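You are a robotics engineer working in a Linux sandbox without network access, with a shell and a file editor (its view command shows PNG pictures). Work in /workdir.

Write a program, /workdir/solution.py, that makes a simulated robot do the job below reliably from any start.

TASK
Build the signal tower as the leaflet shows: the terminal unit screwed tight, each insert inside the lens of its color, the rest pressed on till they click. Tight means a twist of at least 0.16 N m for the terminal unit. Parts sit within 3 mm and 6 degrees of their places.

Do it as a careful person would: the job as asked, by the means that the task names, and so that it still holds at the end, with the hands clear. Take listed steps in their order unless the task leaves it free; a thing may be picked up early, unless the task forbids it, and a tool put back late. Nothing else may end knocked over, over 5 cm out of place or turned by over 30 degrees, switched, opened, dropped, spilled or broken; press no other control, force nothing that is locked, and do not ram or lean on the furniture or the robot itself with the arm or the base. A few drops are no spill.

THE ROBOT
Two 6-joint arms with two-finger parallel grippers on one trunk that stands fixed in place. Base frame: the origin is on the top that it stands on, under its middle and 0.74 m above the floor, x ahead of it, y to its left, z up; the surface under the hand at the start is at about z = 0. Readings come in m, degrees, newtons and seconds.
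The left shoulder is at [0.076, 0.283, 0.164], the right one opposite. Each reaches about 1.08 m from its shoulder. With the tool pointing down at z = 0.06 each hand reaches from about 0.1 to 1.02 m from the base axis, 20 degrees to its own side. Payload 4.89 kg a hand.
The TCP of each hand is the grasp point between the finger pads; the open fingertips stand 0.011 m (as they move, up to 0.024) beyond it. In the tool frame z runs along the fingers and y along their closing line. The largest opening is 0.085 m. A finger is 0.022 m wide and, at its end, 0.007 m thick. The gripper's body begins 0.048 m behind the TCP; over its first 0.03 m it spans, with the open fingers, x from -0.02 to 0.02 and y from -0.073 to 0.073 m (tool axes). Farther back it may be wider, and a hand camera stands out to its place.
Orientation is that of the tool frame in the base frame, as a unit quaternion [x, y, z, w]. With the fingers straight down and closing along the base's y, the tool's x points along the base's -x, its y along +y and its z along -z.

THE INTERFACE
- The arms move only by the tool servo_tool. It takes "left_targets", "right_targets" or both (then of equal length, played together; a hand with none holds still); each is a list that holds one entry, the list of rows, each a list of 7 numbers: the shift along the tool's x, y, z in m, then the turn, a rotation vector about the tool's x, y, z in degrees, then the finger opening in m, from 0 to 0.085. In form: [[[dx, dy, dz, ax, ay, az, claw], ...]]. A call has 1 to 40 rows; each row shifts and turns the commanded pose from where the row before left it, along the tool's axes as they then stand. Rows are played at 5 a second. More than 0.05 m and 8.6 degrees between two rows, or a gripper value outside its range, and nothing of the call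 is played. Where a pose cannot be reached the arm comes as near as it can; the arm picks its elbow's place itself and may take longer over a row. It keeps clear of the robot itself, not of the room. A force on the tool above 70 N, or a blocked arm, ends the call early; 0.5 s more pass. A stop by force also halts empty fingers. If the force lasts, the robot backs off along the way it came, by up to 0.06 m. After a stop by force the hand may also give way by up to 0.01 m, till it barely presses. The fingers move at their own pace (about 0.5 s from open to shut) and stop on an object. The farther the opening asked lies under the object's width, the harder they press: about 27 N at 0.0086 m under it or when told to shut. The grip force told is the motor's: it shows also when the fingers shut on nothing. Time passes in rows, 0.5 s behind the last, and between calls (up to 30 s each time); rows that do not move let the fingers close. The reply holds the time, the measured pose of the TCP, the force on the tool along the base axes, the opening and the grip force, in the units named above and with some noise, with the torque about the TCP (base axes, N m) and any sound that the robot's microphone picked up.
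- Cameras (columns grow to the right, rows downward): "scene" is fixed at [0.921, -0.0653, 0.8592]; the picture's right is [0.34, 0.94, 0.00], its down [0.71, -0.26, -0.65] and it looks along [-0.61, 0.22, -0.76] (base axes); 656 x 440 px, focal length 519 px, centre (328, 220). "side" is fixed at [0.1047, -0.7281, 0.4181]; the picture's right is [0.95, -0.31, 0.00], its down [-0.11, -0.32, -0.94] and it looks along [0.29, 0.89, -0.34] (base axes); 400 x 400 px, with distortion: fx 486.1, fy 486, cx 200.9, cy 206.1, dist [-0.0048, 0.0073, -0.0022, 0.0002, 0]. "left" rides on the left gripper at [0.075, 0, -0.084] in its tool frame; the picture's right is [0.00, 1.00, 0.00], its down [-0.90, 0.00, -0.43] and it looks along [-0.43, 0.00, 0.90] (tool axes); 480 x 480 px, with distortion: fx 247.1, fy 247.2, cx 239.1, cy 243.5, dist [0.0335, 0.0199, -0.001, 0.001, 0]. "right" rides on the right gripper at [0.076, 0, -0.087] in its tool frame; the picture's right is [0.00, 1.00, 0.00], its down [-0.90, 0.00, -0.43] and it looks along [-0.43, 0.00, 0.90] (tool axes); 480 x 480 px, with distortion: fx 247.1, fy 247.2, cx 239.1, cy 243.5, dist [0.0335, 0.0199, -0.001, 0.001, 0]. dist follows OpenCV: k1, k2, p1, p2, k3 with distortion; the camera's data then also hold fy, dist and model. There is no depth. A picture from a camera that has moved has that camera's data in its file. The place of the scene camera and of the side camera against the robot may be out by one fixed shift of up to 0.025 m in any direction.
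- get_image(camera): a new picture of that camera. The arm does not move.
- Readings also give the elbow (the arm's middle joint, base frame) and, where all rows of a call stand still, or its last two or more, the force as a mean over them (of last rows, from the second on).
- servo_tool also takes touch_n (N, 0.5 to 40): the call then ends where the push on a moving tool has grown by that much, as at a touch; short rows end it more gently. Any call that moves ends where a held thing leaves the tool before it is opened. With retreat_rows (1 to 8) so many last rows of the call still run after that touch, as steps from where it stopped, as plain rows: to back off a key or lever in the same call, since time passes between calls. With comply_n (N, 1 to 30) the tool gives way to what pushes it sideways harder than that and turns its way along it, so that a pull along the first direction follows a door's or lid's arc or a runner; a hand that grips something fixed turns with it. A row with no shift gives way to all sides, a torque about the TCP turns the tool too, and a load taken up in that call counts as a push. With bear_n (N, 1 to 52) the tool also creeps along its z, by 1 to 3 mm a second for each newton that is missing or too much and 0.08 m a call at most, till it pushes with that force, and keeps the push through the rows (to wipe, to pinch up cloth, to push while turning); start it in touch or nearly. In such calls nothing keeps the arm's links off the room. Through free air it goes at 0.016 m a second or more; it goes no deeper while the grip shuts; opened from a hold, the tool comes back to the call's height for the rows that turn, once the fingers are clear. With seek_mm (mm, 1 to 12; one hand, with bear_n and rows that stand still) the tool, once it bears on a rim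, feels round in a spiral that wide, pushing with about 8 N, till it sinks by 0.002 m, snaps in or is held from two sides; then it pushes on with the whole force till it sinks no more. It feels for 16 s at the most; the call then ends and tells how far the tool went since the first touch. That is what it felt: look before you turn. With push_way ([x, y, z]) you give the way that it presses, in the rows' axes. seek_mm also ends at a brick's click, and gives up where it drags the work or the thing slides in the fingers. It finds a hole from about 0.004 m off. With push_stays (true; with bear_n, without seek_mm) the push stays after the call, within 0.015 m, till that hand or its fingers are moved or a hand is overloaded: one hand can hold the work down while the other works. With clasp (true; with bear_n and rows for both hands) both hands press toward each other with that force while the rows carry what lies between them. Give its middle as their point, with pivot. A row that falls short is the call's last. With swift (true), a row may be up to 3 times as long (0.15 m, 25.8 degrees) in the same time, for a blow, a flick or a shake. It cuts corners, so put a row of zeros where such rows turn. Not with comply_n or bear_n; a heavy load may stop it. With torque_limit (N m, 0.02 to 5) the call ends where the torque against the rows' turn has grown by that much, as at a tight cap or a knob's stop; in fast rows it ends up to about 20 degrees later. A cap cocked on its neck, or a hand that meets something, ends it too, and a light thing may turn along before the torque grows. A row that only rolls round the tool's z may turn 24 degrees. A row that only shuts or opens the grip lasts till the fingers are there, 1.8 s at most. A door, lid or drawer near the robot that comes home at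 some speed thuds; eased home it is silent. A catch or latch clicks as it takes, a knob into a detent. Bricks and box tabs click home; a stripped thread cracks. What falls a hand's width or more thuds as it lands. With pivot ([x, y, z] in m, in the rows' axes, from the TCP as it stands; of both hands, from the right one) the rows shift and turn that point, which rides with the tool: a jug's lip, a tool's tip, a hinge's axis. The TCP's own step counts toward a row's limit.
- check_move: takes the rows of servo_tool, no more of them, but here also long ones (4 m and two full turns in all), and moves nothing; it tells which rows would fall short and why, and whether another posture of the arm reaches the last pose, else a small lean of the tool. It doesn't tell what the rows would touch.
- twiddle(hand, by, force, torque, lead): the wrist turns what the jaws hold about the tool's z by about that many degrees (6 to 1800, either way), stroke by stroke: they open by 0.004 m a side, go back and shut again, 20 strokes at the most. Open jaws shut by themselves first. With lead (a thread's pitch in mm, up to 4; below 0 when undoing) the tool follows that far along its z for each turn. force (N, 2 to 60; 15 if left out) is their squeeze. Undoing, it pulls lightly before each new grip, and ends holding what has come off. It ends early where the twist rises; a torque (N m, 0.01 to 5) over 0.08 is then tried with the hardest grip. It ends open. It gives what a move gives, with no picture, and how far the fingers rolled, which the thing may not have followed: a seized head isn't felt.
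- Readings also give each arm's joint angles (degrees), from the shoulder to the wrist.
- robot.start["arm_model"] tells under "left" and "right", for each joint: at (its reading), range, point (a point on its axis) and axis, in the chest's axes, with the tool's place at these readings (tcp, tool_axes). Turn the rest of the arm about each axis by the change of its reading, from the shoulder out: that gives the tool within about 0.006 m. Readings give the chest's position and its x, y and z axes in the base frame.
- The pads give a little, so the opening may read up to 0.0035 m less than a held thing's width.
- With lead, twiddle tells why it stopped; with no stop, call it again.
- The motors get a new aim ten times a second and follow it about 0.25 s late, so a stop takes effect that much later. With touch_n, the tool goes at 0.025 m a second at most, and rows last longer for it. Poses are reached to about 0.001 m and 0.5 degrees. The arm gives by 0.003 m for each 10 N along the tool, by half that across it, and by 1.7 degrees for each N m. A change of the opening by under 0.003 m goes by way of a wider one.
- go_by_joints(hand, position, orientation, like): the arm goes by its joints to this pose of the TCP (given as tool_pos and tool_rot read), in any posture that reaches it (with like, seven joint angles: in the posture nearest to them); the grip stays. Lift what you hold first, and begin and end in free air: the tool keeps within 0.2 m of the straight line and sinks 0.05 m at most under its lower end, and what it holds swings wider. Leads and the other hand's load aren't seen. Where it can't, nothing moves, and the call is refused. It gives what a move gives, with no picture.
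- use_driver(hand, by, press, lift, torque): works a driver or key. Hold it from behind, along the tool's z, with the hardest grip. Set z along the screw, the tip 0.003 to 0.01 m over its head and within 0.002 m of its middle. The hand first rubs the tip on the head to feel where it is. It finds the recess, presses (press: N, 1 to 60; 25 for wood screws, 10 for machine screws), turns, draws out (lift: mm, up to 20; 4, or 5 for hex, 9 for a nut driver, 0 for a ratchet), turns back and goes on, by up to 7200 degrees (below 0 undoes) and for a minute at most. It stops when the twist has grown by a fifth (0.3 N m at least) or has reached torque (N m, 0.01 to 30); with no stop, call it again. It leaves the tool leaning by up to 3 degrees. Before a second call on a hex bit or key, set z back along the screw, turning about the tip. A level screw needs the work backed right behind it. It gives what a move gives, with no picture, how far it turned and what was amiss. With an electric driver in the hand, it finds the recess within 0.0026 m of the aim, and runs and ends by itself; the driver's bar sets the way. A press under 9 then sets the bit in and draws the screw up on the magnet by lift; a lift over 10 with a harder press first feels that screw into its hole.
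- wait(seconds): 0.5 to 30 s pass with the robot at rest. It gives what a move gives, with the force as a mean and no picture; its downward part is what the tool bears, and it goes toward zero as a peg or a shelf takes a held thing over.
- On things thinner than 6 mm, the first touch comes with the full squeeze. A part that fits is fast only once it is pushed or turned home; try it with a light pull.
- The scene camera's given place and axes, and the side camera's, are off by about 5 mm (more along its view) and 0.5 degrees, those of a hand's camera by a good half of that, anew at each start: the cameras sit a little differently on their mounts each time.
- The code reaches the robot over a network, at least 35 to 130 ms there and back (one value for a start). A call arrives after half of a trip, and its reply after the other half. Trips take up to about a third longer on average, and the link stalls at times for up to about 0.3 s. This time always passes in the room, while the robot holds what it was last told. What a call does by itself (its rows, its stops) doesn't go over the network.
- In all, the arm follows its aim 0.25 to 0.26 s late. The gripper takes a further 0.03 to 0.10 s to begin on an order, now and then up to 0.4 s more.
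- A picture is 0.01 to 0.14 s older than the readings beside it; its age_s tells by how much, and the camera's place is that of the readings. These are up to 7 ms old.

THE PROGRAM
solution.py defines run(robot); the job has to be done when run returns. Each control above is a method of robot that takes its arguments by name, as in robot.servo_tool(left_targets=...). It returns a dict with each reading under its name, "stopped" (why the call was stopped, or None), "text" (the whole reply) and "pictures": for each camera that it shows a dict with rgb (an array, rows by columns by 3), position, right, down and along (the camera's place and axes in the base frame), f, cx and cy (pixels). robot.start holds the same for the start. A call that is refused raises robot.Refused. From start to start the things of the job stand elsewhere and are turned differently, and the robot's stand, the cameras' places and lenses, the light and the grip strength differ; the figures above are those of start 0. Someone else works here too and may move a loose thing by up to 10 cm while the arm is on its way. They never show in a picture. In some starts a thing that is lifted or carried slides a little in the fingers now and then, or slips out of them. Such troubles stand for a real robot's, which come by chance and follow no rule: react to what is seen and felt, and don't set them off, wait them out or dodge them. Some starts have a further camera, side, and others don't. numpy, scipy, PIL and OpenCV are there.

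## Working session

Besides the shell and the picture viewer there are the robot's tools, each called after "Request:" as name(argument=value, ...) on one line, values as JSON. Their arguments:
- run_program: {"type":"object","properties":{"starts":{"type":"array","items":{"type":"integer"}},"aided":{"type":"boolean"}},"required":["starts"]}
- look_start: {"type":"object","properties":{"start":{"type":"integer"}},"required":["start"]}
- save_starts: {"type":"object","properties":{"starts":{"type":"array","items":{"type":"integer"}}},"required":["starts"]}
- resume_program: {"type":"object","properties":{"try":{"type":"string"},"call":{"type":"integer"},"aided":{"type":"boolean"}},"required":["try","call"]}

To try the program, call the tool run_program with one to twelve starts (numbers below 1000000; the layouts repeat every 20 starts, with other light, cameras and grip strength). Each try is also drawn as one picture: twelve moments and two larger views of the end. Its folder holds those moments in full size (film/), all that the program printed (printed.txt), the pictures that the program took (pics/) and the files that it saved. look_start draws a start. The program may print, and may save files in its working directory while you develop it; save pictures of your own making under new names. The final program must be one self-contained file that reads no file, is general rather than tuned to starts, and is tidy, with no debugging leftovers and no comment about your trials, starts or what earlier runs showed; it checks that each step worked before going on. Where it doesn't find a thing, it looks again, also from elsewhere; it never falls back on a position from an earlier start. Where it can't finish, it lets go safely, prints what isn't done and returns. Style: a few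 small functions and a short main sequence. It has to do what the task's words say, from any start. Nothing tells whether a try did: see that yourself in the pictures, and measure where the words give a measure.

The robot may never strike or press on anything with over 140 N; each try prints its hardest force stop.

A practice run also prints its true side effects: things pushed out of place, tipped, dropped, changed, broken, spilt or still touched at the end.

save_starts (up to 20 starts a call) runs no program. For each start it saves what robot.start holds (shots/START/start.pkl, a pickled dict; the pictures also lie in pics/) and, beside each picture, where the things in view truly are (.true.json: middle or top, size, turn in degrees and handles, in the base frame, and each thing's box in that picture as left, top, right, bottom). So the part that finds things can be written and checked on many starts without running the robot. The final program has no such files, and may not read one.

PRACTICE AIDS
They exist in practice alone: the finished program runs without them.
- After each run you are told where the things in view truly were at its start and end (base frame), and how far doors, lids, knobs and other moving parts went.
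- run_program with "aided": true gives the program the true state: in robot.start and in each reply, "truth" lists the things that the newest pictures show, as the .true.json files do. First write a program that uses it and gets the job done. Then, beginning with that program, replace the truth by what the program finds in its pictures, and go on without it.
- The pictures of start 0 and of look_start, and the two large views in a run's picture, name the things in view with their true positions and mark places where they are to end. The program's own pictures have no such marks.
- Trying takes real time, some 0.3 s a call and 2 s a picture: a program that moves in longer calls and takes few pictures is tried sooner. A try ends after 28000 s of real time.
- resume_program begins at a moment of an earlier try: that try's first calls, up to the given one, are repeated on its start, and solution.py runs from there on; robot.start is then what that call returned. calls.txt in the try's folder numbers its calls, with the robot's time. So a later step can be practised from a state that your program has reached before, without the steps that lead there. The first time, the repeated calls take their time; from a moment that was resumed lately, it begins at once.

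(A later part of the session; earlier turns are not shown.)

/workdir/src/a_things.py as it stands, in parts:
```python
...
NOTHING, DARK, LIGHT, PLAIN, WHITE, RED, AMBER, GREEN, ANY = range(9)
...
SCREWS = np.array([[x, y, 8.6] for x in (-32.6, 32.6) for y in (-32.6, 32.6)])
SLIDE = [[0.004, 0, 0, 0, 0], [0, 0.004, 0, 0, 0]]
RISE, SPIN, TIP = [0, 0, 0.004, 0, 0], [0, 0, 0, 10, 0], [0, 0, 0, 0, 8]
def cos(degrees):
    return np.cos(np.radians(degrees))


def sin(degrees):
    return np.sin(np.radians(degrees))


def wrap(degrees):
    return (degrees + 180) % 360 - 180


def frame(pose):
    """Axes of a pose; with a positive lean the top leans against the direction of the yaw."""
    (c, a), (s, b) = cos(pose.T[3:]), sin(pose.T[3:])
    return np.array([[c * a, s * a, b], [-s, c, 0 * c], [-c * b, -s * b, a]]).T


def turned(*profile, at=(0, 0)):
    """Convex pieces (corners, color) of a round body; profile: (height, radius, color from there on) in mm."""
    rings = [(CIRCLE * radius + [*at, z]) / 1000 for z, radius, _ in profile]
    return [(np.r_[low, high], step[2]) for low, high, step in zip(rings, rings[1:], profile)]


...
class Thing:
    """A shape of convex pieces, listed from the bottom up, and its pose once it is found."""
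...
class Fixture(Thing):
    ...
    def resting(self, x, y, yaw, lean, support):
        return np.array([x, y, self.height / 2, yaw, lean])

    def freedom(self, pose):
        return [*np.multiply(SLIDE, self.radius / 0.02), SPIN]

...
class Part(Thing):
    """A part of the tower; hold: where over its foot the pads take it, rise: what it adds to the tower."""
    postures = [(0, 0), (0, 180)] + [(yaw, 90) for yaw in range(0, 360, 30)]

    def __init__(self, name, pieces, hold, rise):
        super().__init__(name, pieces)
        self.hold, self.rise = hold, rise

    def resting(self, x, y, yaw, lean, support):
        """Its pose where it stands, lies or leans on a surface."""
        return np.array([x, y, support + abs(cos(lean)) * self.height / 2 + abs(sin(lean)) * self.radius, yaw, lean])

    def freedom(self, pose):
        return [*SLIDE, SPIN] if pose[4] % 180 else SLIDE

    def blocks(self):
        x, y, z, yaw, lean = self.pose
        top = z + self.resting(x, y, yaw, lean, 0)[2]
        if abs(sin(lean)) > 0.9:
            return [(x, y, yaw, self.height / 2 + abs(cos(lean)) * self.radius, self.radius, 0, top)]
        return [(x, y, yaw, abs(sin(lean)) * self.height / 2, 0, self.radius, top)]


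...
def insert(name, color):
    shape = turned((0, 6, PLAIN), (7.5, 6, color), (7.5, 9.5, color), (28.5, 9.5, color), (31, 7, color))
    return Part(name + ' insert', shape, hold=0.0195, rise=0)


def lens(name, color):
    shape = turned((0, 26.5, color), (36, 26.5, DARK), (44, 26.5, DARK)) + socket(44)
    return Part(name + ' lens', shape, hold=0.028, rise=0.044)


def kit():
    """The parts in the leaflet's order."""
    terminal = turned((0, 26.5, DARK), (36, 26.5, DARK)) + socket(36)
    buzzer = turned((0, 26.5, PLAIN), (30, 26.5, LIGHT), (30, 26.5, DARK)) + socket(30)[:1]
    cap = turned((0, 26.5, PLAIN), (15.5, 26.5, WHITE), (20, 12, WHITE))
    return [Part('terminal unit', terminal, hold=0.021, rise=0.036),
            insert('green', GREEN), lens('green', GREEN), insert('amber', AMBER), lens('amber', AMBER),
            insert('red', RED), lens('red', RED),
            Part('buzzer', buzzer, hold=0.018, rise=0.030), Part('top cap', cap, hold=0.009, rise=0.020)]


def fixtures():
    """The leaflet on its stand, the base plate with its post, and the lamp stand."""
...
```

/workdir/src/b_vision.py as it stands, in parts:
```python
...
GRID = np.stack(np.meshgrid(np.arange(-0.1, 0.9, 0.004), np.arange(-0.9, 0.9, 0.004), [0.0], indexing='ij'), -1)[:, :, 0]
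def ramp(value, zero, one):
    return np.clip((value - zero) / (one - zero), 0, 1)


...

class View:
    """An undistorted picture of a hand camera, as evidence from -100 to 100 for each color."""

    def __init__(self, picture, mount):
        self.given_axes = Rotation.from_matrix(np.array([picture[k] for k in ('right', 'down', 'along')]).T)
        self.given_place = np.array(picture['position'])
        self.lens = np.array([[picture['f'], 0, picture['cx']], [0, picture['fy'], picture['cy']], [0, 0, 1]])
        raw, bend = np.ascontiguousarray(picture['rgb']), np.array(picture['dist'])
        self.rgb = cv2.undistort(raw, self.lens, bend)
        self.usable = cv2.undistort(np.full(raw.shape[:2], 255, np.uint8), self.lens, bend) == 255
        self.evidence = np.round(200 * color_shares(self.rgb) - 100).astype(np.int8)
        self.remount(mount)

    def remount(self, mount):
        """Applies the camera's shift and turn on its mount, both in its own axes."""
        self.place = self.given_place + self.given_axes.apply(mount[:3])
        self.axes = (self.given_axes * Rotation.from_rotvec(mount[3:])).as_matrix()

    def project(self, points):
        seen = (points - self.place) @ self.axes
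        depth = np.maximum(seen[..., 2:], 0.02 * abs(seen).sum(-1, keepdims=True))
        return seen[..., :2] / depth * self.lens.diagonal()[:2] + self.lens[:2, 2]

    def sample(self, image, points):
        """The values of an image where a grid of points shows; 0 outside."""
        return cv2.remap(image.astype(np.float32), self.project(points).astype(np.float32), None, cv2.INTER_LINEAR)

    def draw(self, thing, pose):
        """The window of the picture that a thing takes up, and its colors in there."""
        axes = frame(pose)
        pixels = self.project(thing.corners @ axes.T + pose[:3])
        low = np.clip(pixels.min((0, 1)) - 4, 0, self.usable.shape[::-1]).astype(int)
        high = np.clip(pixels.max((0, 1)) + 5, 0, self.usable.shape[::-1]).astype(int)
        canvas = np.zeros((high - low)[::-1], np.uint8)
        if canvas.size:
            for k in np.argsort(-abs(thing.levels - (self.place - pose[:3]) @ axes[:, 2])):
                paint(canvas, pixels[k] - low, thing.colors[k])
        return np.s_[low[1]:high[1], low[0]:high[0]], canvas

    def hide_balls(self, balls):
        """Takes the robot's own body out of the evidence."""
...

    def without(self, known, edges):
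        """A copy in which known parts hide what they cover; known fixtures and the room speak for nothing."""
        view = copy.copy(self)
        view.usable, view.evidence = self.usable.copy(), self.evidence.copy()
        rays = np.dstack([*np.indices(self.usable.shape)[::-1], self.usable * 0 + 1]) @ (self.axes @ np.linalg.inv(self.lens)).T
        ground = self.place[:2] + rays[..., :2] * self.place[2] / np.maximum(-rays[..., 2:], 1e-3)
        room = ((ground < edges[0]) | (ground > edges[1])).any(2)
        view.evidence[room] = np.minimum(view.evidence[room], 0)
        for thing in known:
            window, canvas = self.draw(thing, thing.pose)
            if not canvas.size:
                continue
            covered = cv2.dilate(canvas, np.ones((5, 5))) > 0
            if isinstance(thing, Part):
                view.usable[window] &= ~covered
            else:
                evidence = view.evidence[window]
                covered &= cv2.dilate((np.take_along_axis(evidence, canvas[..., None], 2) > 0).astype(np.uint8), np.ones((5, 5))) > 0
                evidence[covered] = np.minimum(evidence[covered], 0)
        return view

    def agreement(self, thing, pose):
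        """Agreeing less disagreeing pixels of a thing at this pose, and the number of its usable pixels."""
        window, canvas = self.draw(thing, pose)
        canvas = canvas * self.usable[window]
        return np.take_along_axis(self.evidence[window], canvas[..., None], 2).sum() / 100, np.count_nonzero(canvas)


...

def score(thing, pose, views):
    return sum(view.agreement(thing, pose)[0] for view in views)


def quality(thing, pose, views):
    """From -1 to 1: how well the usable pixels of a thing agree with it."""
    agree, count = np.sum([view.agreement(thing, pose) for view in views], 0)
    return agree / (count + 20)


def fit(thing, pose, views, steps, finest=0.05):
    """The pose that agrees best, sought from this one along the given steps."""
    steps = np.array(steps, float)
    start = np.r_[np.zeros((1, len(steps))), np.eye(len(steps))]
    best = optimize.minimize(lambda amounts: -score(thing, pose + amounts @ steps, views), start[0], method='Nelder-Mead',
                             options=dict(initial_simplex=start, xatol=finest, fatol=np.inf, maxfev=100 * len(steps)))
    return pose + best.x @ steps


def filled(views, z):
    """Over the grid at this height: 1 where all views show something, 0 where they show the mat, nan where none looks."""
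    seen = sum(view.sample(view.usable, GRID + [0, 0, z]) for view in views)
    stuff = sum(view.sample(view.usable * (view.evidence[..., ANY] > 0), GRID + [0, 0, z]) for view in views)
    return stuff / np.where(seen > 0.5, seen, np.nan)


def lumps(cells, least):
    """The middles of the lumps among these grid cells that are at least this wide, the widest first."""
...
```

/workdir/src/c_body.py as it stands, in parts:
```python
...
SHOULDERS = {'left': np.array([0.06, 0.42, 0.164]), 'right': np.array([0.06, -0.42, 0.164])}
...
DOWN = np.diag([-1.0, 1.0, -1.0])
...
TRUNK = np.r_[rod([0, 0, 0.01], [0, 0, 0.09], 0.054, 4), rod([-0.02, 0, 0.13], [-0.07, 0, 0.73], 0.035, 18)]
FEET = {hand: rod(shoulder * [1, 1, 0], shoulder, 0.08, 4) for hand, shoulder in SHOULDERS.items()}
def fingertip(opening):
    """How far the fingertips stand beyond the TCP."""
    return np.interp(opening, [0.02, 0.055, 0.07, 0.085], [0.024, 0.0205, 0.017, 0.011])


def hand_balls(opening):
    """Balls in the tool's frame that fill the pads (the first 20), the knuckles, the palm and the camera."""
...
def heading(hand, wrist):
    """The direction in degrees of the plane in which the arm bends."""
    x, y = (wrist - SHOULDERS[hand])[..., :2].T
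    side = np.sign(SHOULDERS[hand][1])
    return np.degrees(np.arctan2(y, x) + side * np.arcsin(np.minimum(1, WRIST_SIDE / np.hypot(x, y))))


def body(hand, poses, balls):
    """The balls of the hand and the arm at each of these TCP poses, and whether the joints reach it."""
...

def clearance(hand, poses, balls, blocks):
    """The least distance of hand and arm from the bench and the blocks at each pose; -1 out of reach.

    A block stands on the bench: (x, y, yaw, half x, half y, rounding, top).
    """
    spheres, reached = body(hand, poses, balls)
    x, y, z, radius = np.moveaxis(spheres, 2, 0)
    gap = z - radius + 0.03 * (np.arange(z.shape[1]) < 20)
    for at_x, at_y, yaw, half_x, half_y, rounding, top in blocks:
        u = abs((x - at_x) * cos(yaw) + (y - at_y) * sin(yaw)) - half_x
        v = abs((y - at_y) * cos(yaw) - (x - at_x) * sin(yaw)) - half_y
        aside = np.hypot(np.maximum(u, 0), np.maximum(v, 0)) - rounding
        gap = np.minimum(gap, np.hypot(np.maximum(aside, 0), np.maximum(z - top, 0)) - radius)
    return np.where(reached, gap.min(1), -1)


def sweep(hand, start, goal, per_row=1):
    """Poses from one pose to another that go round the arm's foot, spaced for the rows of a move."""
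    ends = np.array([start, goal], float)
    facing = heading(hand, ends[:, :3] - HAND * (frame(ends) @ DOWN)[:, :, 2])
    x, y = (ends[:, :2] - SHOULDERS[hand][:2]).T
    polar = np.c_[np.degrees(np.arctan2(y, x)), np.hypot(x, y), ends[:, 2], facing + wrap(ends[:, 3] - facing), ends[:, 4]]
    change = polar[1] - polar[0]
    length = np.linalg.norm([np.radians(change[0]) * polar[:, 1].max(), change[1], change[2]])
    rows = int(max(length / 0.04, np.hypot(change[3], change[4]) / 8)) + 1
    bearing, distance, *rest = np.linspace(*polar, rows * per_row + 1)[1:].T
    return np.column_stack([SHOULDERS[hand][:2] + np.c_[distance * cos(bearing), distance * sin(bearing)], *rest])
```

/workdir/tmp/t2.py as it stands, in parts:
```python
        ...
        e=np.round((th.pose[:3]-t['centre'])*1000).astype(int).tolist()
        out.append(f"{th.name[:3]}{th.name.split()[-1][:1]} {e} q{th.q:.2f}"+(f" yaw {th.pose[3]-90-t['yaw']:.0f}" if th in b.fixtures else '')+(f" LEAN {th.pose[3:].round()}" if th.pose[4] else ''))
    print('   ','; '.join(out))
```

View /workdir/tmp/a.png

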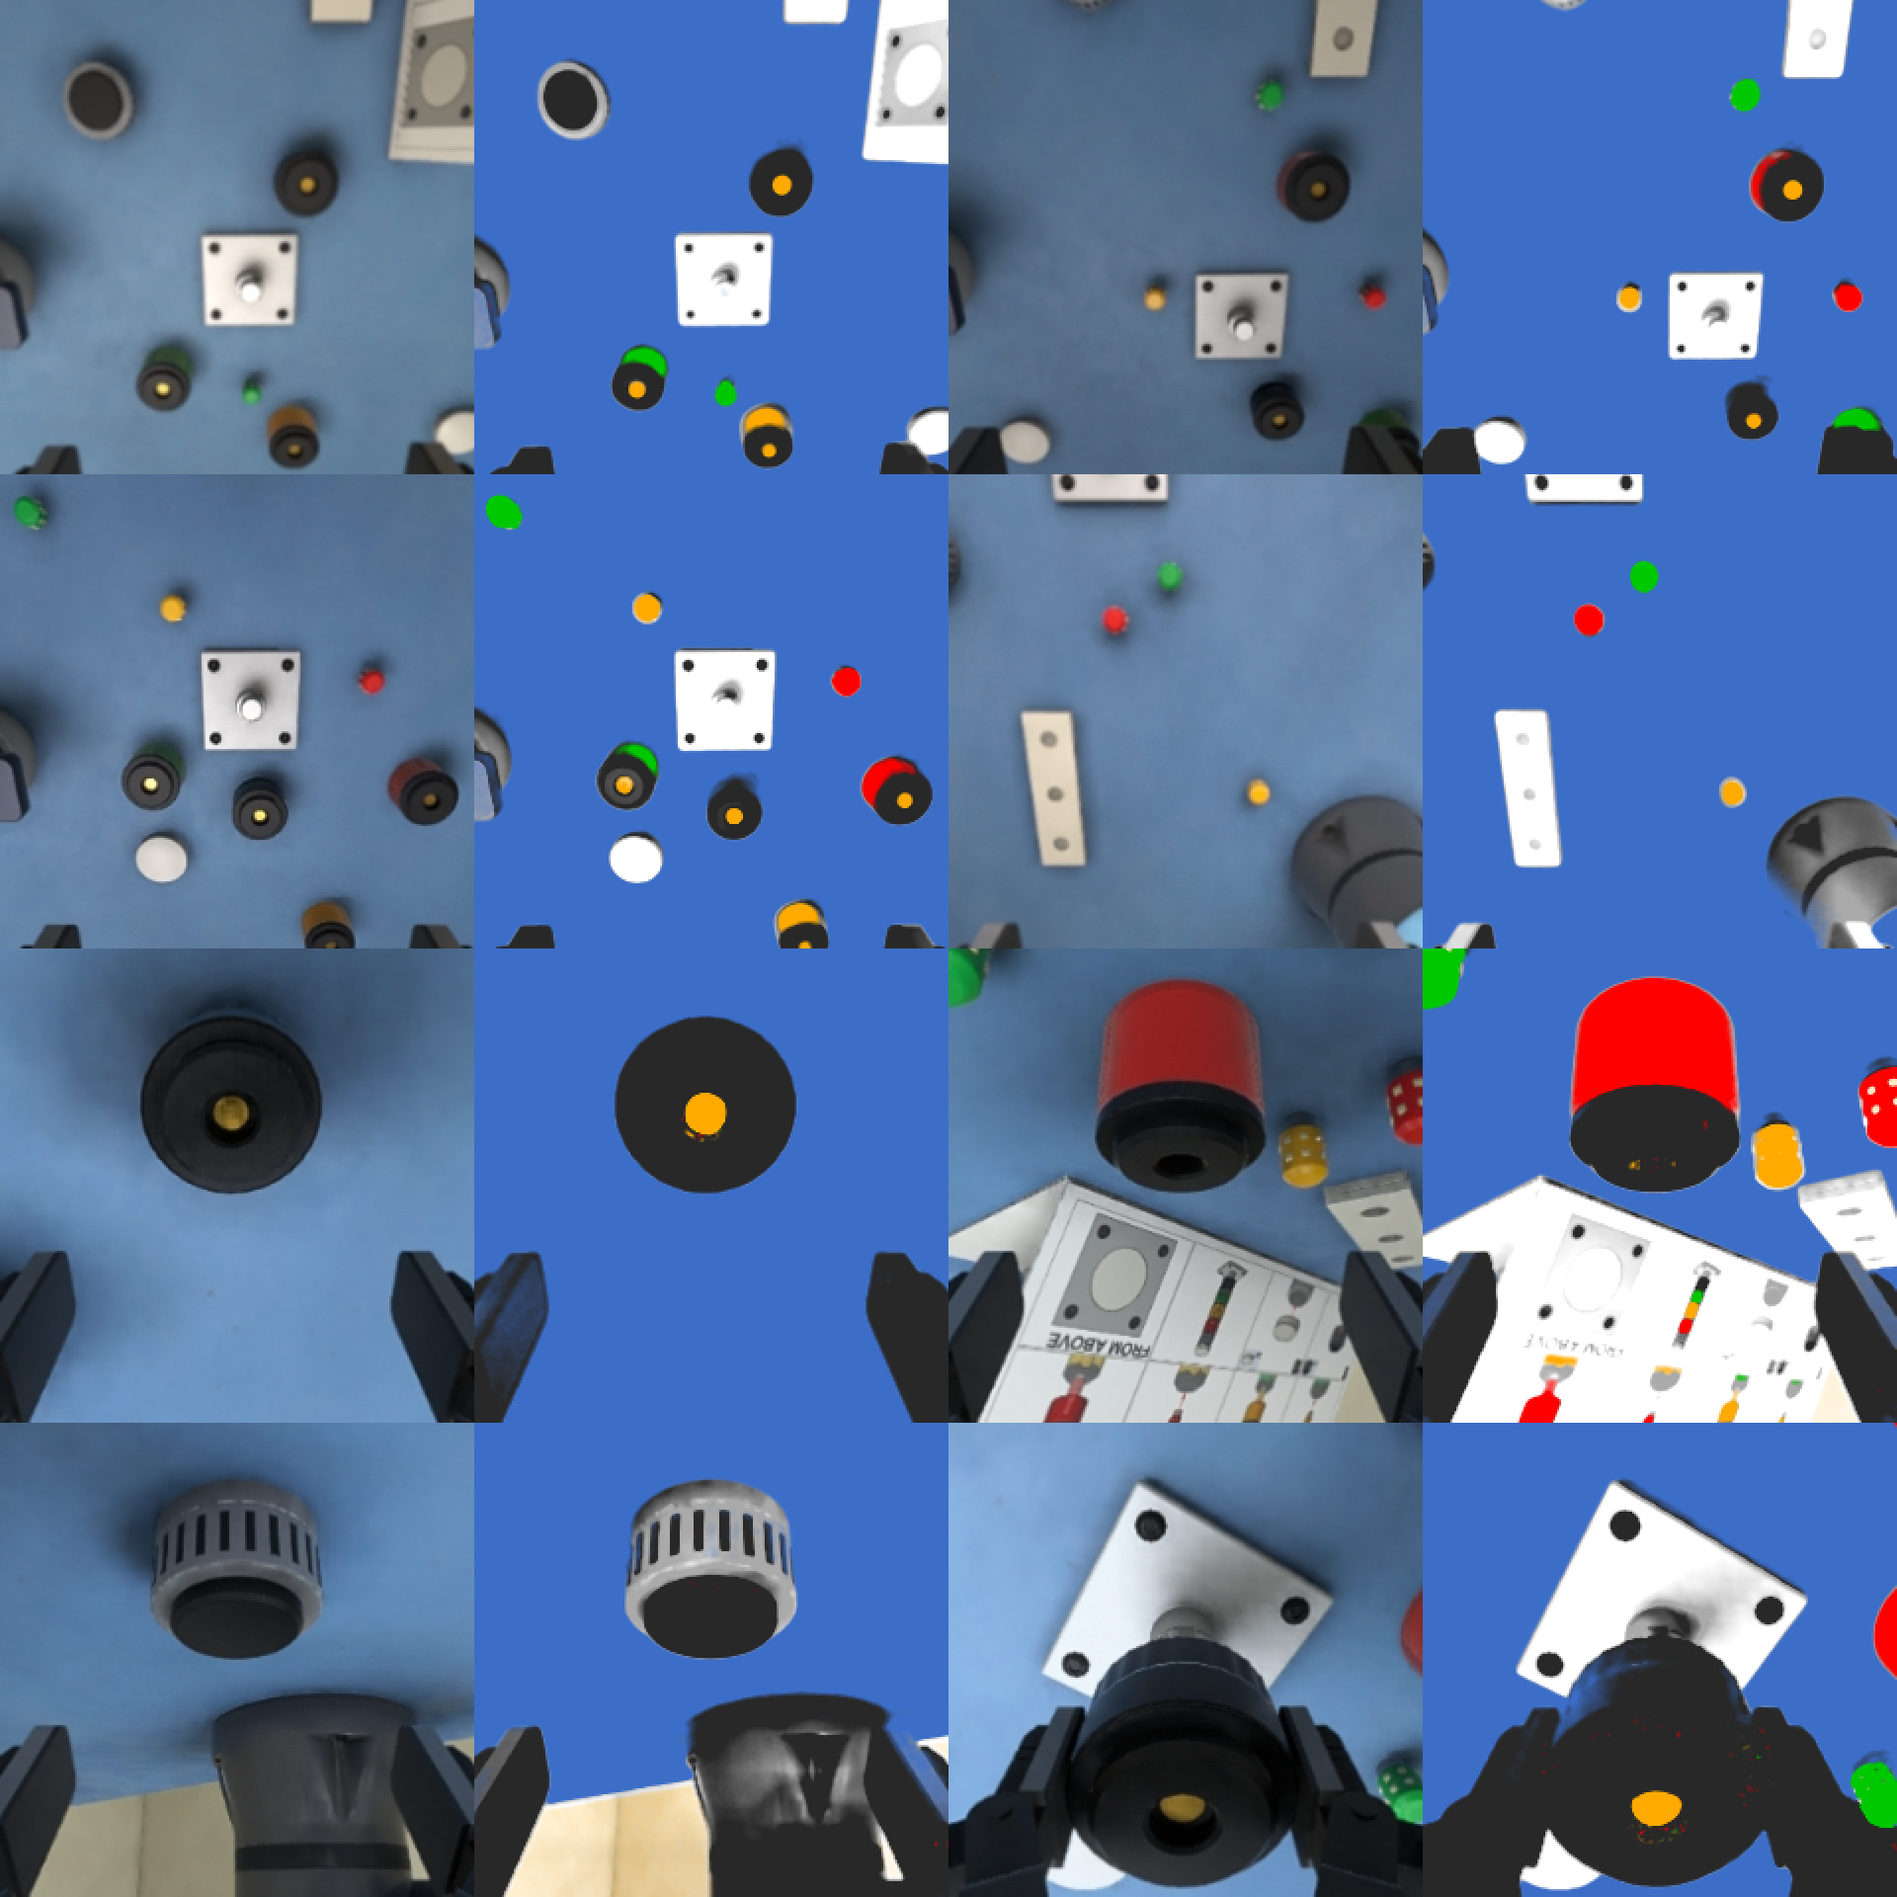

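```bash
cd /workdir && python3 - <<'EOF'
import numpy as np, cv2
A=np.linspace(0,2*np.pi,24,endpoint=False)
for name in ('convex','poly'):
  for r in (6,20,60):
    o=[]
    for k in range(300):
        c=80+np.random.rand(2); P=c+r*np.c_[np.cos(A+k),np.sin(A+k)]; im=np.zeros((160,160),np.uint8)
        h=cv2.convexHull(np.round(P*16).astype(np.int32))
        if name=='convex': cv2.fillConvexPoly(im,h,1,shift=4)
        else: cv2.fillPoly(im,[h],1,shift=4)
        y,x=np.nonzero(im); o.append((x.mean()-c[0],y.mean()-c[1],np.sqrt(len(x)/np.pi)-np.sqrt(cv2.contourArea(P.astype(np.float32))/np.pi)))
    print(name,r,np.mean(o,0).round(3),np.std(o,0).round(3))
EOF
```

```text
convex 6 [0.024 0.03  0.496] [0.067 0.064 0.06 ]
convex 20 [0.015 0.013 0.478] [0.044 0.046 0.038]
convex 60 [0.006 0.013 0.48 ] [0.04  0.041 0.021]
poly 6 [0.006 0.036 0.454] [0.096 0.091 0.067]
poly 20 [0.019 0.034 0.455] [0.082 0.072 0.06 ]
poly 60 [0.008 0.029 0.449] [0.082 0.091 0.057]
```

```bash
cd /workdir && python3 - <<'EOF'
s=open('/workdir/src/a_things.py').read()
s=s.replace('"""A part of the tower; hold: where over its foot the pads take it, rise: what it adds to the tower."""','"""A part of the tower; low: how near to its foot the pads may come, rise: what it adds to the tower."""')
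s=s.replace("def __init__(self, name, pieces, hold, rise):","def __init__(self, name, pieces, low, rise):").replace("self.hold, self.rise = hold, rise","self.low, self.rise = low, rise")
s=s.replace("hold=0.0195","low=0.010").replace("hold=0.028","low=0.015").replace("hold=0.021","low=0.007").replace("hold=0.018","low=0.005").replace("hold=0.009","low=0.003")
open('/workdir/src/a_things.py','w').write(s)
s=open('/workdir/src/b_vision.py').read()
s=s.replace('''class View:''','''def edge_strengths(rgb):
    """Between neighboring rows and columns: 1 on the very crest of a color edge, else near 0."""
    smooth = cv2.GaussianBlur(rgb.astype(np.float32), (0, 0), 0.7)
    floor = 1.5 + 0.03 * smooth.mean(2)
    steps = [np.linalg.norm(np.diff(smooth, axis=axis, append=smooth.take([-1], axis)), axis=2) for axis in (0, 1)]
    return [(step / np.maximum(cv2.dilate(step, np.ones(size)), 2 * floor)) ** 2 for step, size in zip(steps, ((7, 1), (1, 7)))]


class View:''')
s=s.replace("""        self.remount(mount)

""","""        self.edges = edge_strengths(self.rgb)
        self.remount(mount)

""",1)
s=s.replace("""        if canvas.size:
            for k in np.argsort""","""        if canvas.size:
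            outward = pixels - pixels.mean(1, keepdims=True)
            pixels -= 0.5 * outward / (np.hypot(outward[..., :1], outward[..., 1:]) + 0.1)  # filling adds half a pixel
            for k in np.argsort""")
s=s.replace('''        """Agreeing less disagreeing pixels of a thing at this pose, and the number of its usable pixels."""
        window, canvas = self.draw(thing, pose)
        canvas = canvas * self.usable[window]
        return np.take_along_axis(self.evidence[window], canvas[..., None], 2).sum() / 100, np.count_nonzero(canvas)
''','''        """For a thing at this pose: agreeing less disagreeing pixels, the edges that it meets, its usable pixels."""
        window, canvas = self.draw(thing, pose)
        usable = self.usable[window]
        rows, columns = np.nonzero(canvas * usable)
        edges = (self.edges[0][window][:-1][(canvas[1:] != canvas[:-1]) & usable[1:]].sum()
                 + self.edges[1][window][:, :-1][(canvas[:, 1:] != canvas[:, :-1]) & usable[:, 1:]].sum())
        return self.evidence[window][rows, columns, canvas[rows, columns]].sum() / 100, edges, len(rows)
''')
s=s.replace('''def score(thing, pose, views):
    return sum(view.agreement(thing, pose)[0] for view in views)
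''','''def score(thing, pose, views, sharp=0.0):
    return sum(np.dot(view.agreement(thing, pose), [1, sharp, 0]) for view in views)
''')
s=s.replace("agree, count = np.sum([view.agreement(thing, pose) for view in views], 0)","agree, _, count = np.sum([view.agreement(thing, pose) for view in views], 0)")
s=s.replace('''def fit(thing, pose, views, steps, finest=0.05):
    """The pose that agrees best, sought from this one along the given steps."""
''','''def fit(thing, pose, views, steps, sharp=0.0):
    """The pose that agrees best, sought from this one along the given steps; sharp: the weight of the edges."""
''')
s=s.replace("-score(thing, pose + amounts @ steps, views), start[0], method='Nelder-Mead',\n                             options=dict(initial_simplex=start, xatol=finest, fatol=np.inf, maxfev=100 * len(steps)))",
"-score(thing, pose + amounts @ steps, views, sharp), start[0], method='Nelder-Mead',\n                             options=dict(initial_simplex=start, xatol=0.05 if sharp else 0.2, fatol=np.inf))")
s=s.replace('''def filled(''','''def fit_finely(thing, pose, views, steps):
    return fit(thing, fit(thing, pose, views, steps), views, np.multiply(steps, 0.3), sharp=3.0)


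def filled(''')
s=s.replace("def without(self, known, edges):","def without(self, known, mat):").replace("(ground < edges[0]) | (ground > edges[1])","(ground < mat[0]) | (ground > mat[1])")
open('/workdir/src/b_vision.py','w').write(s)
EOF
cat > src/d_bench.py <<'EOF'
# ---------------------------------------------------------------- what is where

POST_TOP = 0.030


class Trouble(Exception):
    """A step did not work out."""


class Bench:
    """What is known of the things and of the mat that they lie on."""

    def __init__(self):
        self.parts, self.built = kit(), []
        self.leaflet, self.plate, self.stand = self.fixtures = fixtures()
        self.mat = None

    def known(self, but=()):
        return [thing for thing in (*self.fixtures, *self.parts) if thing.pose is not None and thing not in but]

    def loose(self):
        return [part for part in self.parts if part not in self.built]

    def seat(self, part):
        """The pose of a part in the finished tower."""
        below = self.parts[:self.parts.index(part)]
        return part.resting(*self.plate.pose[:2], 0, 0, POST_TOP + sum(lower.rise for lower in below))

    def support(self, x, y):
        """The height of the surface at this spot."""
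        for flat in self.known(but=[self.leaflet, *self.parts]):
            _, half_x, half_y, top = flat.steps[0]
            if (abs(([x, y, 0] - flat.pose[:3]) @ frame(flat.pose))[:2] < [half_x, half_y]).all():
                return top
        return 0.0

    def blocks(self, but=()):
        """The things and the back wall as obstacles; till the leaflet is found, it may stand anywhere ahead."""
        if self.leaflet.pose is None:
            return [(1, 0, 0, 0.65, 1, 0, self.leaflet.height)]
        return [(self.mat[1][0] + 1, 0, 0, 1, 2, 0, 2)] + [block for thing in self.known(but) for block in thing.blocks()]

    def measure_mat(self, views):
        patches, _ = ndimage.label(ndimage.binary_opening(filled(views, 0) < 0.5, iterations=2))
        cells = GRID[patches == np.bincount(patches[patches > 0]).argmax()][:, :2]
        self.mat = cells.min(0) + 0.005, cells.max(0) - 0.005

    def best_guess(self, wanted, spot, views):
        """Which of the wanted things explains a lump best, and at which pose."""
        views = [view for view in views if view.sample(view.usable, np.array([[[*spot, 0.02]]])) > 0] or views
        views = sorted(views, key=lambda view: np.linalg.norm(view.place - [*spot, 0]))[:5]
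        guesses = [(thing, thing.resting(*spot, *posture, self.support(*spot))) for thing in wanted for posture in thing.postures]
        guesses.sort(key=lambda guess: -score(*guess, views))
        guesses = guesses[:4] + [guess for guess in guesses[4:] if not guess[1][3:].any() and score(*guess, views) > 0]
        fitted = [(thing, fit(thing, pose, views, thing.freedom(pose))) for thing, pose in guesses]
        return max(fitted, key=lambda guess: score(*guess, views, sharp=1.0))

    def find(self, wanted, views, least=0.01):
        """Gives a pose to each of the wanted things that the views show; tells whether all are found."""
        wanted = list(wanted)
        while wanted:
            rest = [view.without(self.known(but=wanted), self.mat) for view in views]
            guesses = [self.best_guess(wanted, spot, rest) for spot in lumps(filled(rest, 0.012) > 0.6, least)]
            before = len(wanted)
            for thing, pose in sorted(guesses, key=lambda guess: -quality(*guess, rest)):
                if thing in wanted and quality(thing, pose, rest) > 0.35:
                    thing.pose = pose
                    wanted.remove(thing)
            if len(wanted) == before:
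                break
        return not wanted

    def update(self, views):
        """Forgets the loose parts that the views do not show where they were, and seeks the missing ones."""
        for part in self.loose():
            if part.pose is not None:
                rest = [view.without(self.known(but=[part]), self.mat) for view in views]
                if any(view.shows(part, part.pose) for view in rest):
                    pose = fit(part, part.pose, rest, part.freedom(part.pose))
                    if quality(part, pose, rest) < 0.25 or np.linalg.norm((pose - part.pose)[:3]) > 0.008:
                        part.pose = None
        return self.find([part for part in self.loose() if part.pose is None], views)


EOF
python3 - <<'EOF'
s=open('/workdir/src/b_vision.py').read()
s=s.replace('''    def agreement(self''','''    def shows(self, thing, pose):
        """Whether nearly all of a thing at this pose would be in plain sight."""
        return self.sample(self.usable, thing.corners @ frame(pose).T + pose[:3]).mean() > 0.9

    def agreement(self''')
open('/workdir/src/b_vision.py','w').write(s)
EOF
cat > src/e_arms.py <<'EOF'
# ---------------------------------------------------------------- moving

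OPEN, HOVER = 0.085, 0.075
OTHER = {'left': 'right', 'right': 'left'}


def raised(pose, by):
    return pose + [0, 0, by, 0, 0]


def level(pose, z):
    return raised(pose, z - pose[2])


def mirrored(hand, x, y, z, yaw, lean):
    """A pose of the left hand, or its mirror image for the right one."""
    side = np.sign(SHOULDERS[hand][1])
    return np.array([x, side * y, z, side * yaw, lean])


class Arms:
    """The two arms: one works while the other is parked behind."""

    def __init__(self, robot, bench):
        self.robot, self.bench, self.reply = robot, bench, robot.start
        self.hand, self.opening = 'left', OPEN
        self.mounts = {hand: np.zeros(6) for hand in OTHER}
        self.held = self.offset = self.angle = None  # the held part, its middle in the tool's frame, its lean in there

    def reading(self, name, hand=None):
        return self.reply[f'{hand or self.hand}_{name}']

    def pose(self, hand=None):
        axes = Rotation.from_quat(self.reading('tool_rot', hand)).as_matrix() @ DOWN
        turns = np.arctan2([-axes[0, 1], axes[2, 0]], [axes[1, 1], axes[2, 2]])
        return np.r_[self.reading('tool_pos', hand), np.degrees(turns)]

    def balls(self, hand):
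        return body(hand, self.pose(hand)[None], hand_balls(self.reading('width', hand)))[0][0]

    def blocks(self, hand, but=()):
        """Everything that this hand has to keep clear of, once it is the working one."""
        other = OTHER[hand]
        idle = self.balls(other) if hand == self.hand else body(other, mirrored(other, *PARKED)[None], hand_balls(OPEN))[0][0]
        own = np.r_[TRUNK[::2], FEET[other][-1:], idle[29::2]]
        return self.bench.blocks(but=[self.held, *but]) + [(x, y, 0, 0, 0, radius, z + radius) for x, y, z, radius in own]

    def look(self):
        view = View(self.robot.get_image(camera=self.hand)['pictures'][self.hand], self.mounts[self.hand])
        view.hide_balls(np.concatenate([TRUNK, *FEET.values(), self.balls(OTHER[self.hand]), self.balls(self.hand)[20 * bool(self.held):]]))
        return view

    def rows(self, poses):
        """The rows that lead from the measured pose through these poses."""
        places = np.r_[[self.reading('tool_pos')], np.array(poses)[:, :3]]
        turns = Rotation.concatenate([Rotation.from_quat(self.reading('tool_rot')), Rotation.from_matrix(frame(np.array(poses)) @ DOWN)])
        shifts = turns[:-1].inv().apply(np.diff(places, axis=0))
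        return np.c_[shifts, (turns[:-1].inv() * turns[1:]).as_rotvec(degrees=True), np.full(len(poses), self.opening)].tolist()

    def play(self, rows, **options):
        """Plays rows and tells whether something stopped them."""
        self.reply = self.robot.servo_tool(**{self.hand + '_targets': [rows]}, **options)
        stopped = self.reply['stopped']
        if self.held and stopped and not options:
            self.reply = self.robot.wait(seconds=0.5)
        if self.held and not self.holds(self.held):
            part, part.pose, self.held = self.held, None, None
            raise Trouble(f'the {part.name} slipped out of the fingers')
        return bool(stopped)

    def holds(self, part):
        return abs(self.reading('width') - 2 * part.radius) < 0.005

    def follow(self, poses):
        for first in range(0, len(poses), 40):
            if self.play(self.rows(poses[first:first + 40])):
                raise Trouble(f'the {self.hand} arm was stopped: {self.reply["stopped"]}')
        if np.linalg.norm((self.pose() - poses[-1])[:3]) > 0.015:
            raise Trouble(f'the {self.hand} arm fell short')

    def straight(self, goal, step):
        change = goal - self.pose()
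        change[3] = wrap(change[3])
        count = int(max(np.linalg.norm(change[:3]) / step, np.hypot(*change[3:]) / 6)) + 1
        return np.linspace(goal - change, goal, count + 1)[1:]

    def go(self, goal, step=0.025):
        self.follow(self.straight(goal, step))

    def feel(self, goal, force, step=0.002):
        """Goes slowly toward a pose and tells whether it met something with this force on the way."""
        return self.play(self.rows(self.straight(goal, step))[:40], touch_n=force)

    def grip(self, opening):
        self.opening = opening
        self.play([[0, 0, 0, 0, 0, 0, opening]])

    def load(self):
        """The balls of the hand with what it holds."""
        if not self.held:
            return hand_balls(max(self.opening, self.reading('width')))
        return np.r_[hand_balls(2 * self.held.radius), [[*self.offset, np.hypot(self.held.radius, self.held.height / 2)]]]

    def ways(self, goal):
        """Lists of corners that may lead to a goal: first plain ones, then ones with a detour."""
        start = self.pose()
        direct = np.r_[[start], sweep(self.hand, start, goal, 10)]
        heights = np.arange(max(start[2], goal[2]), 0.52, 0.04)
        climbs = [level(direct[int(share * len(direct))], start[2]) for share in (0, 0.4, 0.7)]
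        yield [[start, goal]] + [[start, at, level(at, z), level(goal, z), goal] for at in climbs for z in heights]
        draw = np.random.default_rng(0).uniform
        detours = draw([0.1, -0.5, 0.12, -180, 0], [0.5, 0.5, 0.48, 180, 0], (150, 5))
        yield [[start, level(start, max(at[2], start[2])), at, level(goal, max(at[2], goal[2])), goal] for at in detours]

    def path(self, corners, per_row=1):
        legs = [sweep(self.hand, a, b, per_row) for a, b in zip(corners, corners[1:]) if abs(a - b).max() > 1e-4]
        return np.concatenate([np.r_[leg, leg[-1:]] for leg in legs] or [corners[-1:]])

    def travel(self, goal, then=()):
        """Goes to a pose by a short, clear way, if from there the arm also reaches the further poses."""
        balls, blocks = self.load(), self.blocks(self.hand)
        for ways in self.ways(goal):
            costs = []
            for corners in ways:
                poses = self.path(corners, 2)
                gaps = clearance(self.hand, poses, balls, blocks)
                height = poses[:, 2].sum() * (10 if self.held else 1)
                costs.append(len(poses) + height + 100 * (ramp(gaps, 0.025, 0) ** 2).sum() if gaps.min() > 0.001 else np.inf)
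            for k in np.argsort(costs)[:min(3, np.isfinite(costs).sum())]:
                poses = self.path(ways[k])
                samples = poses[::-1][::len(poses) // 30 + 1][::-1]
                if 'fall short' not in self.robot.check_move(**{self.hand + '_targets': [self.rows([*samples, *then])]})['text']:
                    self.follow(poses)
                    return True
        return False

    def use(self, hand):
        """Parks the other arm and makes this one the working one."""
        if hand != self.hand:
            self.opening = OPEN
            if not self.travel(mirrored(self.hand, *PARKED)):
                raise Trouble(f'the {self.hand} arm finds no way out of the way')
            self.hand = hand

    def take(self, part):
        """Notes how a part sits in the hand."""
        tool = self.pose()
        self.held, self.offset = part, (part.pose - tool)[:3] @ frame(tool) @ DOWN * [1, 0, 1]
        self.angle = wrap(lean_toward(part.pose, tool[3]) - tool[4])

    def held_pose(self):
        tool = self.pose()
        return tool + [*(frame(tool) @ DOWN @ self.offset), 0, self.angle]

    def carrying_to(self, pose):
        """The TCP's pose at which the held part has this pose."""
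        tool = pose - [0, 0, 0, 0, self.angle]
        return tool - [*(frame(tool) @ DOWN @ self.offset), 0, 0]

    def release(self):
        part, part.pose, self.held = self.held, self.held_pose(), None
        self.grip(min(OPEN, 2 * part.radius + 0.024))


PARKED = (-0.251, 0.638, 0.38, 145, 0)


def lean_toward(pose, yaw):
    """The lean of a thing as seen in the upright plane of this yaw."""
    axis = frame(pose)[:, 2]
    return np.degrees(np.arctan2(-axis[0] * cos(yaw) - axis[1] * sin(yaw), axis[2]))


EOF
cat > src/f_task.py <<'EOF'
# ---------------------------------------------------------------- looking round

SURVEY = [(0.36, 0.3, 0.42, 0, 12), (0.34, -0.02, 0.42, 0, 12), (0.25, -0.22, 0.38, -90, 0), (0.25, 0.05, 0.38, -90, 0)]
CAMERA, SIGHT = np.array([0.075, 0, -0.084]), np.array([-0.43, 0, 0.9])


def looking_at(spot, yaw, lean, distance):
    pose = np.array([0, 0, 0, yaw, lean])
    return pose + [*(spot - frame(pose) @ DOWN @ (CAMERA + distance * SIGHT)), 0, 0]


def look_from(arms, poses):
    """The views from those of these poses that the working arm can get to."""
    arms.opening = OPEN
    clear = clearance(arms.hand, np.array(poses), arms.load(), arms.blocks(arms.hand)) > 0.01
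    return [arms.look() for pose in itertools.compress(poses, clear) if arms.travel(pose)]


def look_round(arms, spot, sights):
    """Views of a spot from several sides; sights: (yaw against the arm's heading, lean, distance)."""
    facing = heading(arms.hand, spot)
    return look_from(arms, [looking_at(spot, facing + yaw, lean, distance) for yaw, lean, distance in sights])


def survey(arms):
    return look_from(arms, [mirrored(arms.hand, *pose) for pose in SURVEY])


def screw_sightings(plate, view):
    """The screws of the base plate that a view shows: their places on the plate and their pixels."""
    screw = Thing('screw', turned((0, 5.4, DARK), (1.4, 4.5, DARK)))
    pose = fit(plate, plate.pose, [view], plate.freedom(plate.pose))
    for place in SCREWS / 1000:
        guess = level(pose, 0) + [*(frame(pose) @ place), 0, 0]
        seen = fit_finely(screw, guess, [view], np.multiply(SLIDE, 0.5))
        if view.shows(screw, seen) and quality(screw, seen, [view]) > 0.2 and abs(seen - guess).max() < 0.005:
            yield view, place, view.project(seen[:3])


def calibrate(arms, views):
    """Finds how the working hand's camera sits on its mount, and with it the very middle of the base plate."""
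    plate = arms.bench.plate
    sights = [(-150, 0, 0.24), (-90, 20, 0.25), (-30, 0, 0.22), (30, 25, 0.26), (90, 0, 0.22), (150, 15, 0.25)]
    views = views + look_round(arms, level(plate.pose, 0.02)[:3], sights)
    sightings = [sighting for view in views if view.shows(plate, plate.pose) for sighting in screw_sightings(plate, view)]
    if len(sightings) < 10:
        raise Trouble('the screws of the base plate are not seen well enough')

    def misses(x):
        for view in views:
            view.remount(x[:6])
        axes = frame(np.array([0, 0, 0, x[8], 0]))
        return np.r_[np.ravel([view.project(axes @ place + [*x[6:8], 0]) - pixel for view, place, pixel in sightings]), 30 * x[:6]]

    best = optimize.least_squares(misses, np.r_[np.zeros(6), plate.pose[[0, 1, 3]]], loss='soft_l1', f_scale=0.3, x_scale='jac')
    misses(best.x)
    arms.mounts[arms.hand], plate.pose[[0, 1, 3]] = best.x[:6], best.x[6:]
    return views


def explore(arms):
    """Finds everything on the bench, and calibrates both hand cameras."""
    bench = arms.bench
    for arms.hand in ('left', 'right'):
        arms.go(level(arms.pose(), 0.4))
        if not arms.travel(mirrored(arms.hand, 0.36, 0.3, 0.4, 0, 0)):
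            raise Trouble(f'the {arms.hand} arm finds no way back from where it starts')
    views = []
    for hand in ('left', 'right'):
        arms.use(hand)
        seen = survey(arms)
        if not views:
            bench.measure_mat(seen)
            if not (bench.find([bench.leaflet], seen, 0.14) and bench.find([bench.plate], seen, 0.07)):
                raise Trouble('the base plate and the leaflet are not both in sight')
        views += calibrate(arms, seen)
    bench.find([bench.stand], views, 0.035)
    bench.find(bench.parts, views)


def search(arms, near):
    """Looks for the missing parts: first round this spot, then all over the bench with either hand."""
    bench, views = arms.bench, []
    spot = np.array([*near[:2], 0.0])
    for stage in range(4):
        if stage == 2:
            arms.use(OTHER[arms.hand])
        views += survey(arms) if stage in (1, 2) else look_round(arms, spot, [(-100, 0, 0.42), (0, 0, 0.42), (100, 0, 0.42)])
        if views and bench.update(views):
            return
    raise Trouble('not found: ' + ', '.join(part.name for part in bench.loose() if part.pose is None))


# ---------------------------------------------------------------- taking and setting down

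def grasp_pose(part, yaw, lean):
    """The TCP's pose at which the pads take a part deeply, yet keep off its foot and off the bench."""
    pose = np.array([0, 0, 0, yaw, lean], float)
    axis, fingers = frame(part.pose)[:, 2], -frame(pose)[:, 2]
    across = fingers - (fingers @ axis) * axis
    depth = part.height / 2 - part.low - 0.011 * np.linalg.norm(across)
    tips = part.pose[:3] + np.sign(fingers @ axis - 1e-3) * depth * axis + 0.007 * across
    floor = part.pose[2] - part.resting(*part.pose[[0, 1, 3, 4]], 0)[2]
    tips[2] = max(tips[2], floor + 0.003 + 0.011 * abs(sin(lean)))
    return pose + [*(tips - fingertip(2 * part.radius) * fingers), 0, 0]


def column_gaps(hand, poses, balls, blocks):
    """The clearance of the way straight down to each of these poses."""
    column = np.concatenate([raised(poses, by) for by in np.linspace(0, HOVER, 4)])
    return clearance(hand, column, balls, blocks).reshape(4, -1).min(0)


def grasps(arms, part, extra=()):
    """The clear grasps of a part as (cost, hand, pose), the best first."""
    if abs(sin(part.pose[4])) < 0.1:
        attitudes = itertools.product(range(0, 360, 15), (0, -15, 15, -30, 30))
    else:
        attitudes = itertools.product((part.pose[3], part.pose[3] + 180), np.arange(-60, 46, 7.5))
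    poses = np.array([grasp_pose(part, yaw, lean) for yaw, lean in attitudes])
    angles = np.array([abs(wrap(lean_toward(part.pose, pose[3]) - pose[4])) for pose in poses])
    found = []
    for hand in OTHER:
        gaps = column_gaps(hand, poses, hand_balls(min(OPEN, 2 * part.radius + 0.024)), arms.blocks(hand, [part]) + list(extra))
        twist = abs(wrap(poses[:, 3] - heading(hand, part.pose[:3])))
        costs = (3 * ramp(gaps, 0.025, 0) ** 2 + (angles + abs(poses[:, 4])) / 30 + 5 * (angles > 61)
                 + twist / 300 + 0.6 * (hand != arms.hand))
        found += [(cost, hand, pose) for cost, gap, pose in zip(costs, gaps, poses) if gap > 0.003]
    return sorted(found, key=lambda grasp: grasp[0])


def hover_over(arms, part):
    """Brings an open hand over a part and returns the grasp that it is lined up for."""
    for _, hand, pose in grasps(arms, part)[:24:2]:
        arms.use(hand)
        arms.opening = OPEN
        if arms.travel(raised(pose, HOVER), then=[pose]):
            return pose
    raise Trouble(f'no hand gets at the {part.name}')


def pick(arms, part):
    """Takes a part and lifts it, after a close look at where it is now."""
    bench = arms.bench
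    for _ in range(4):
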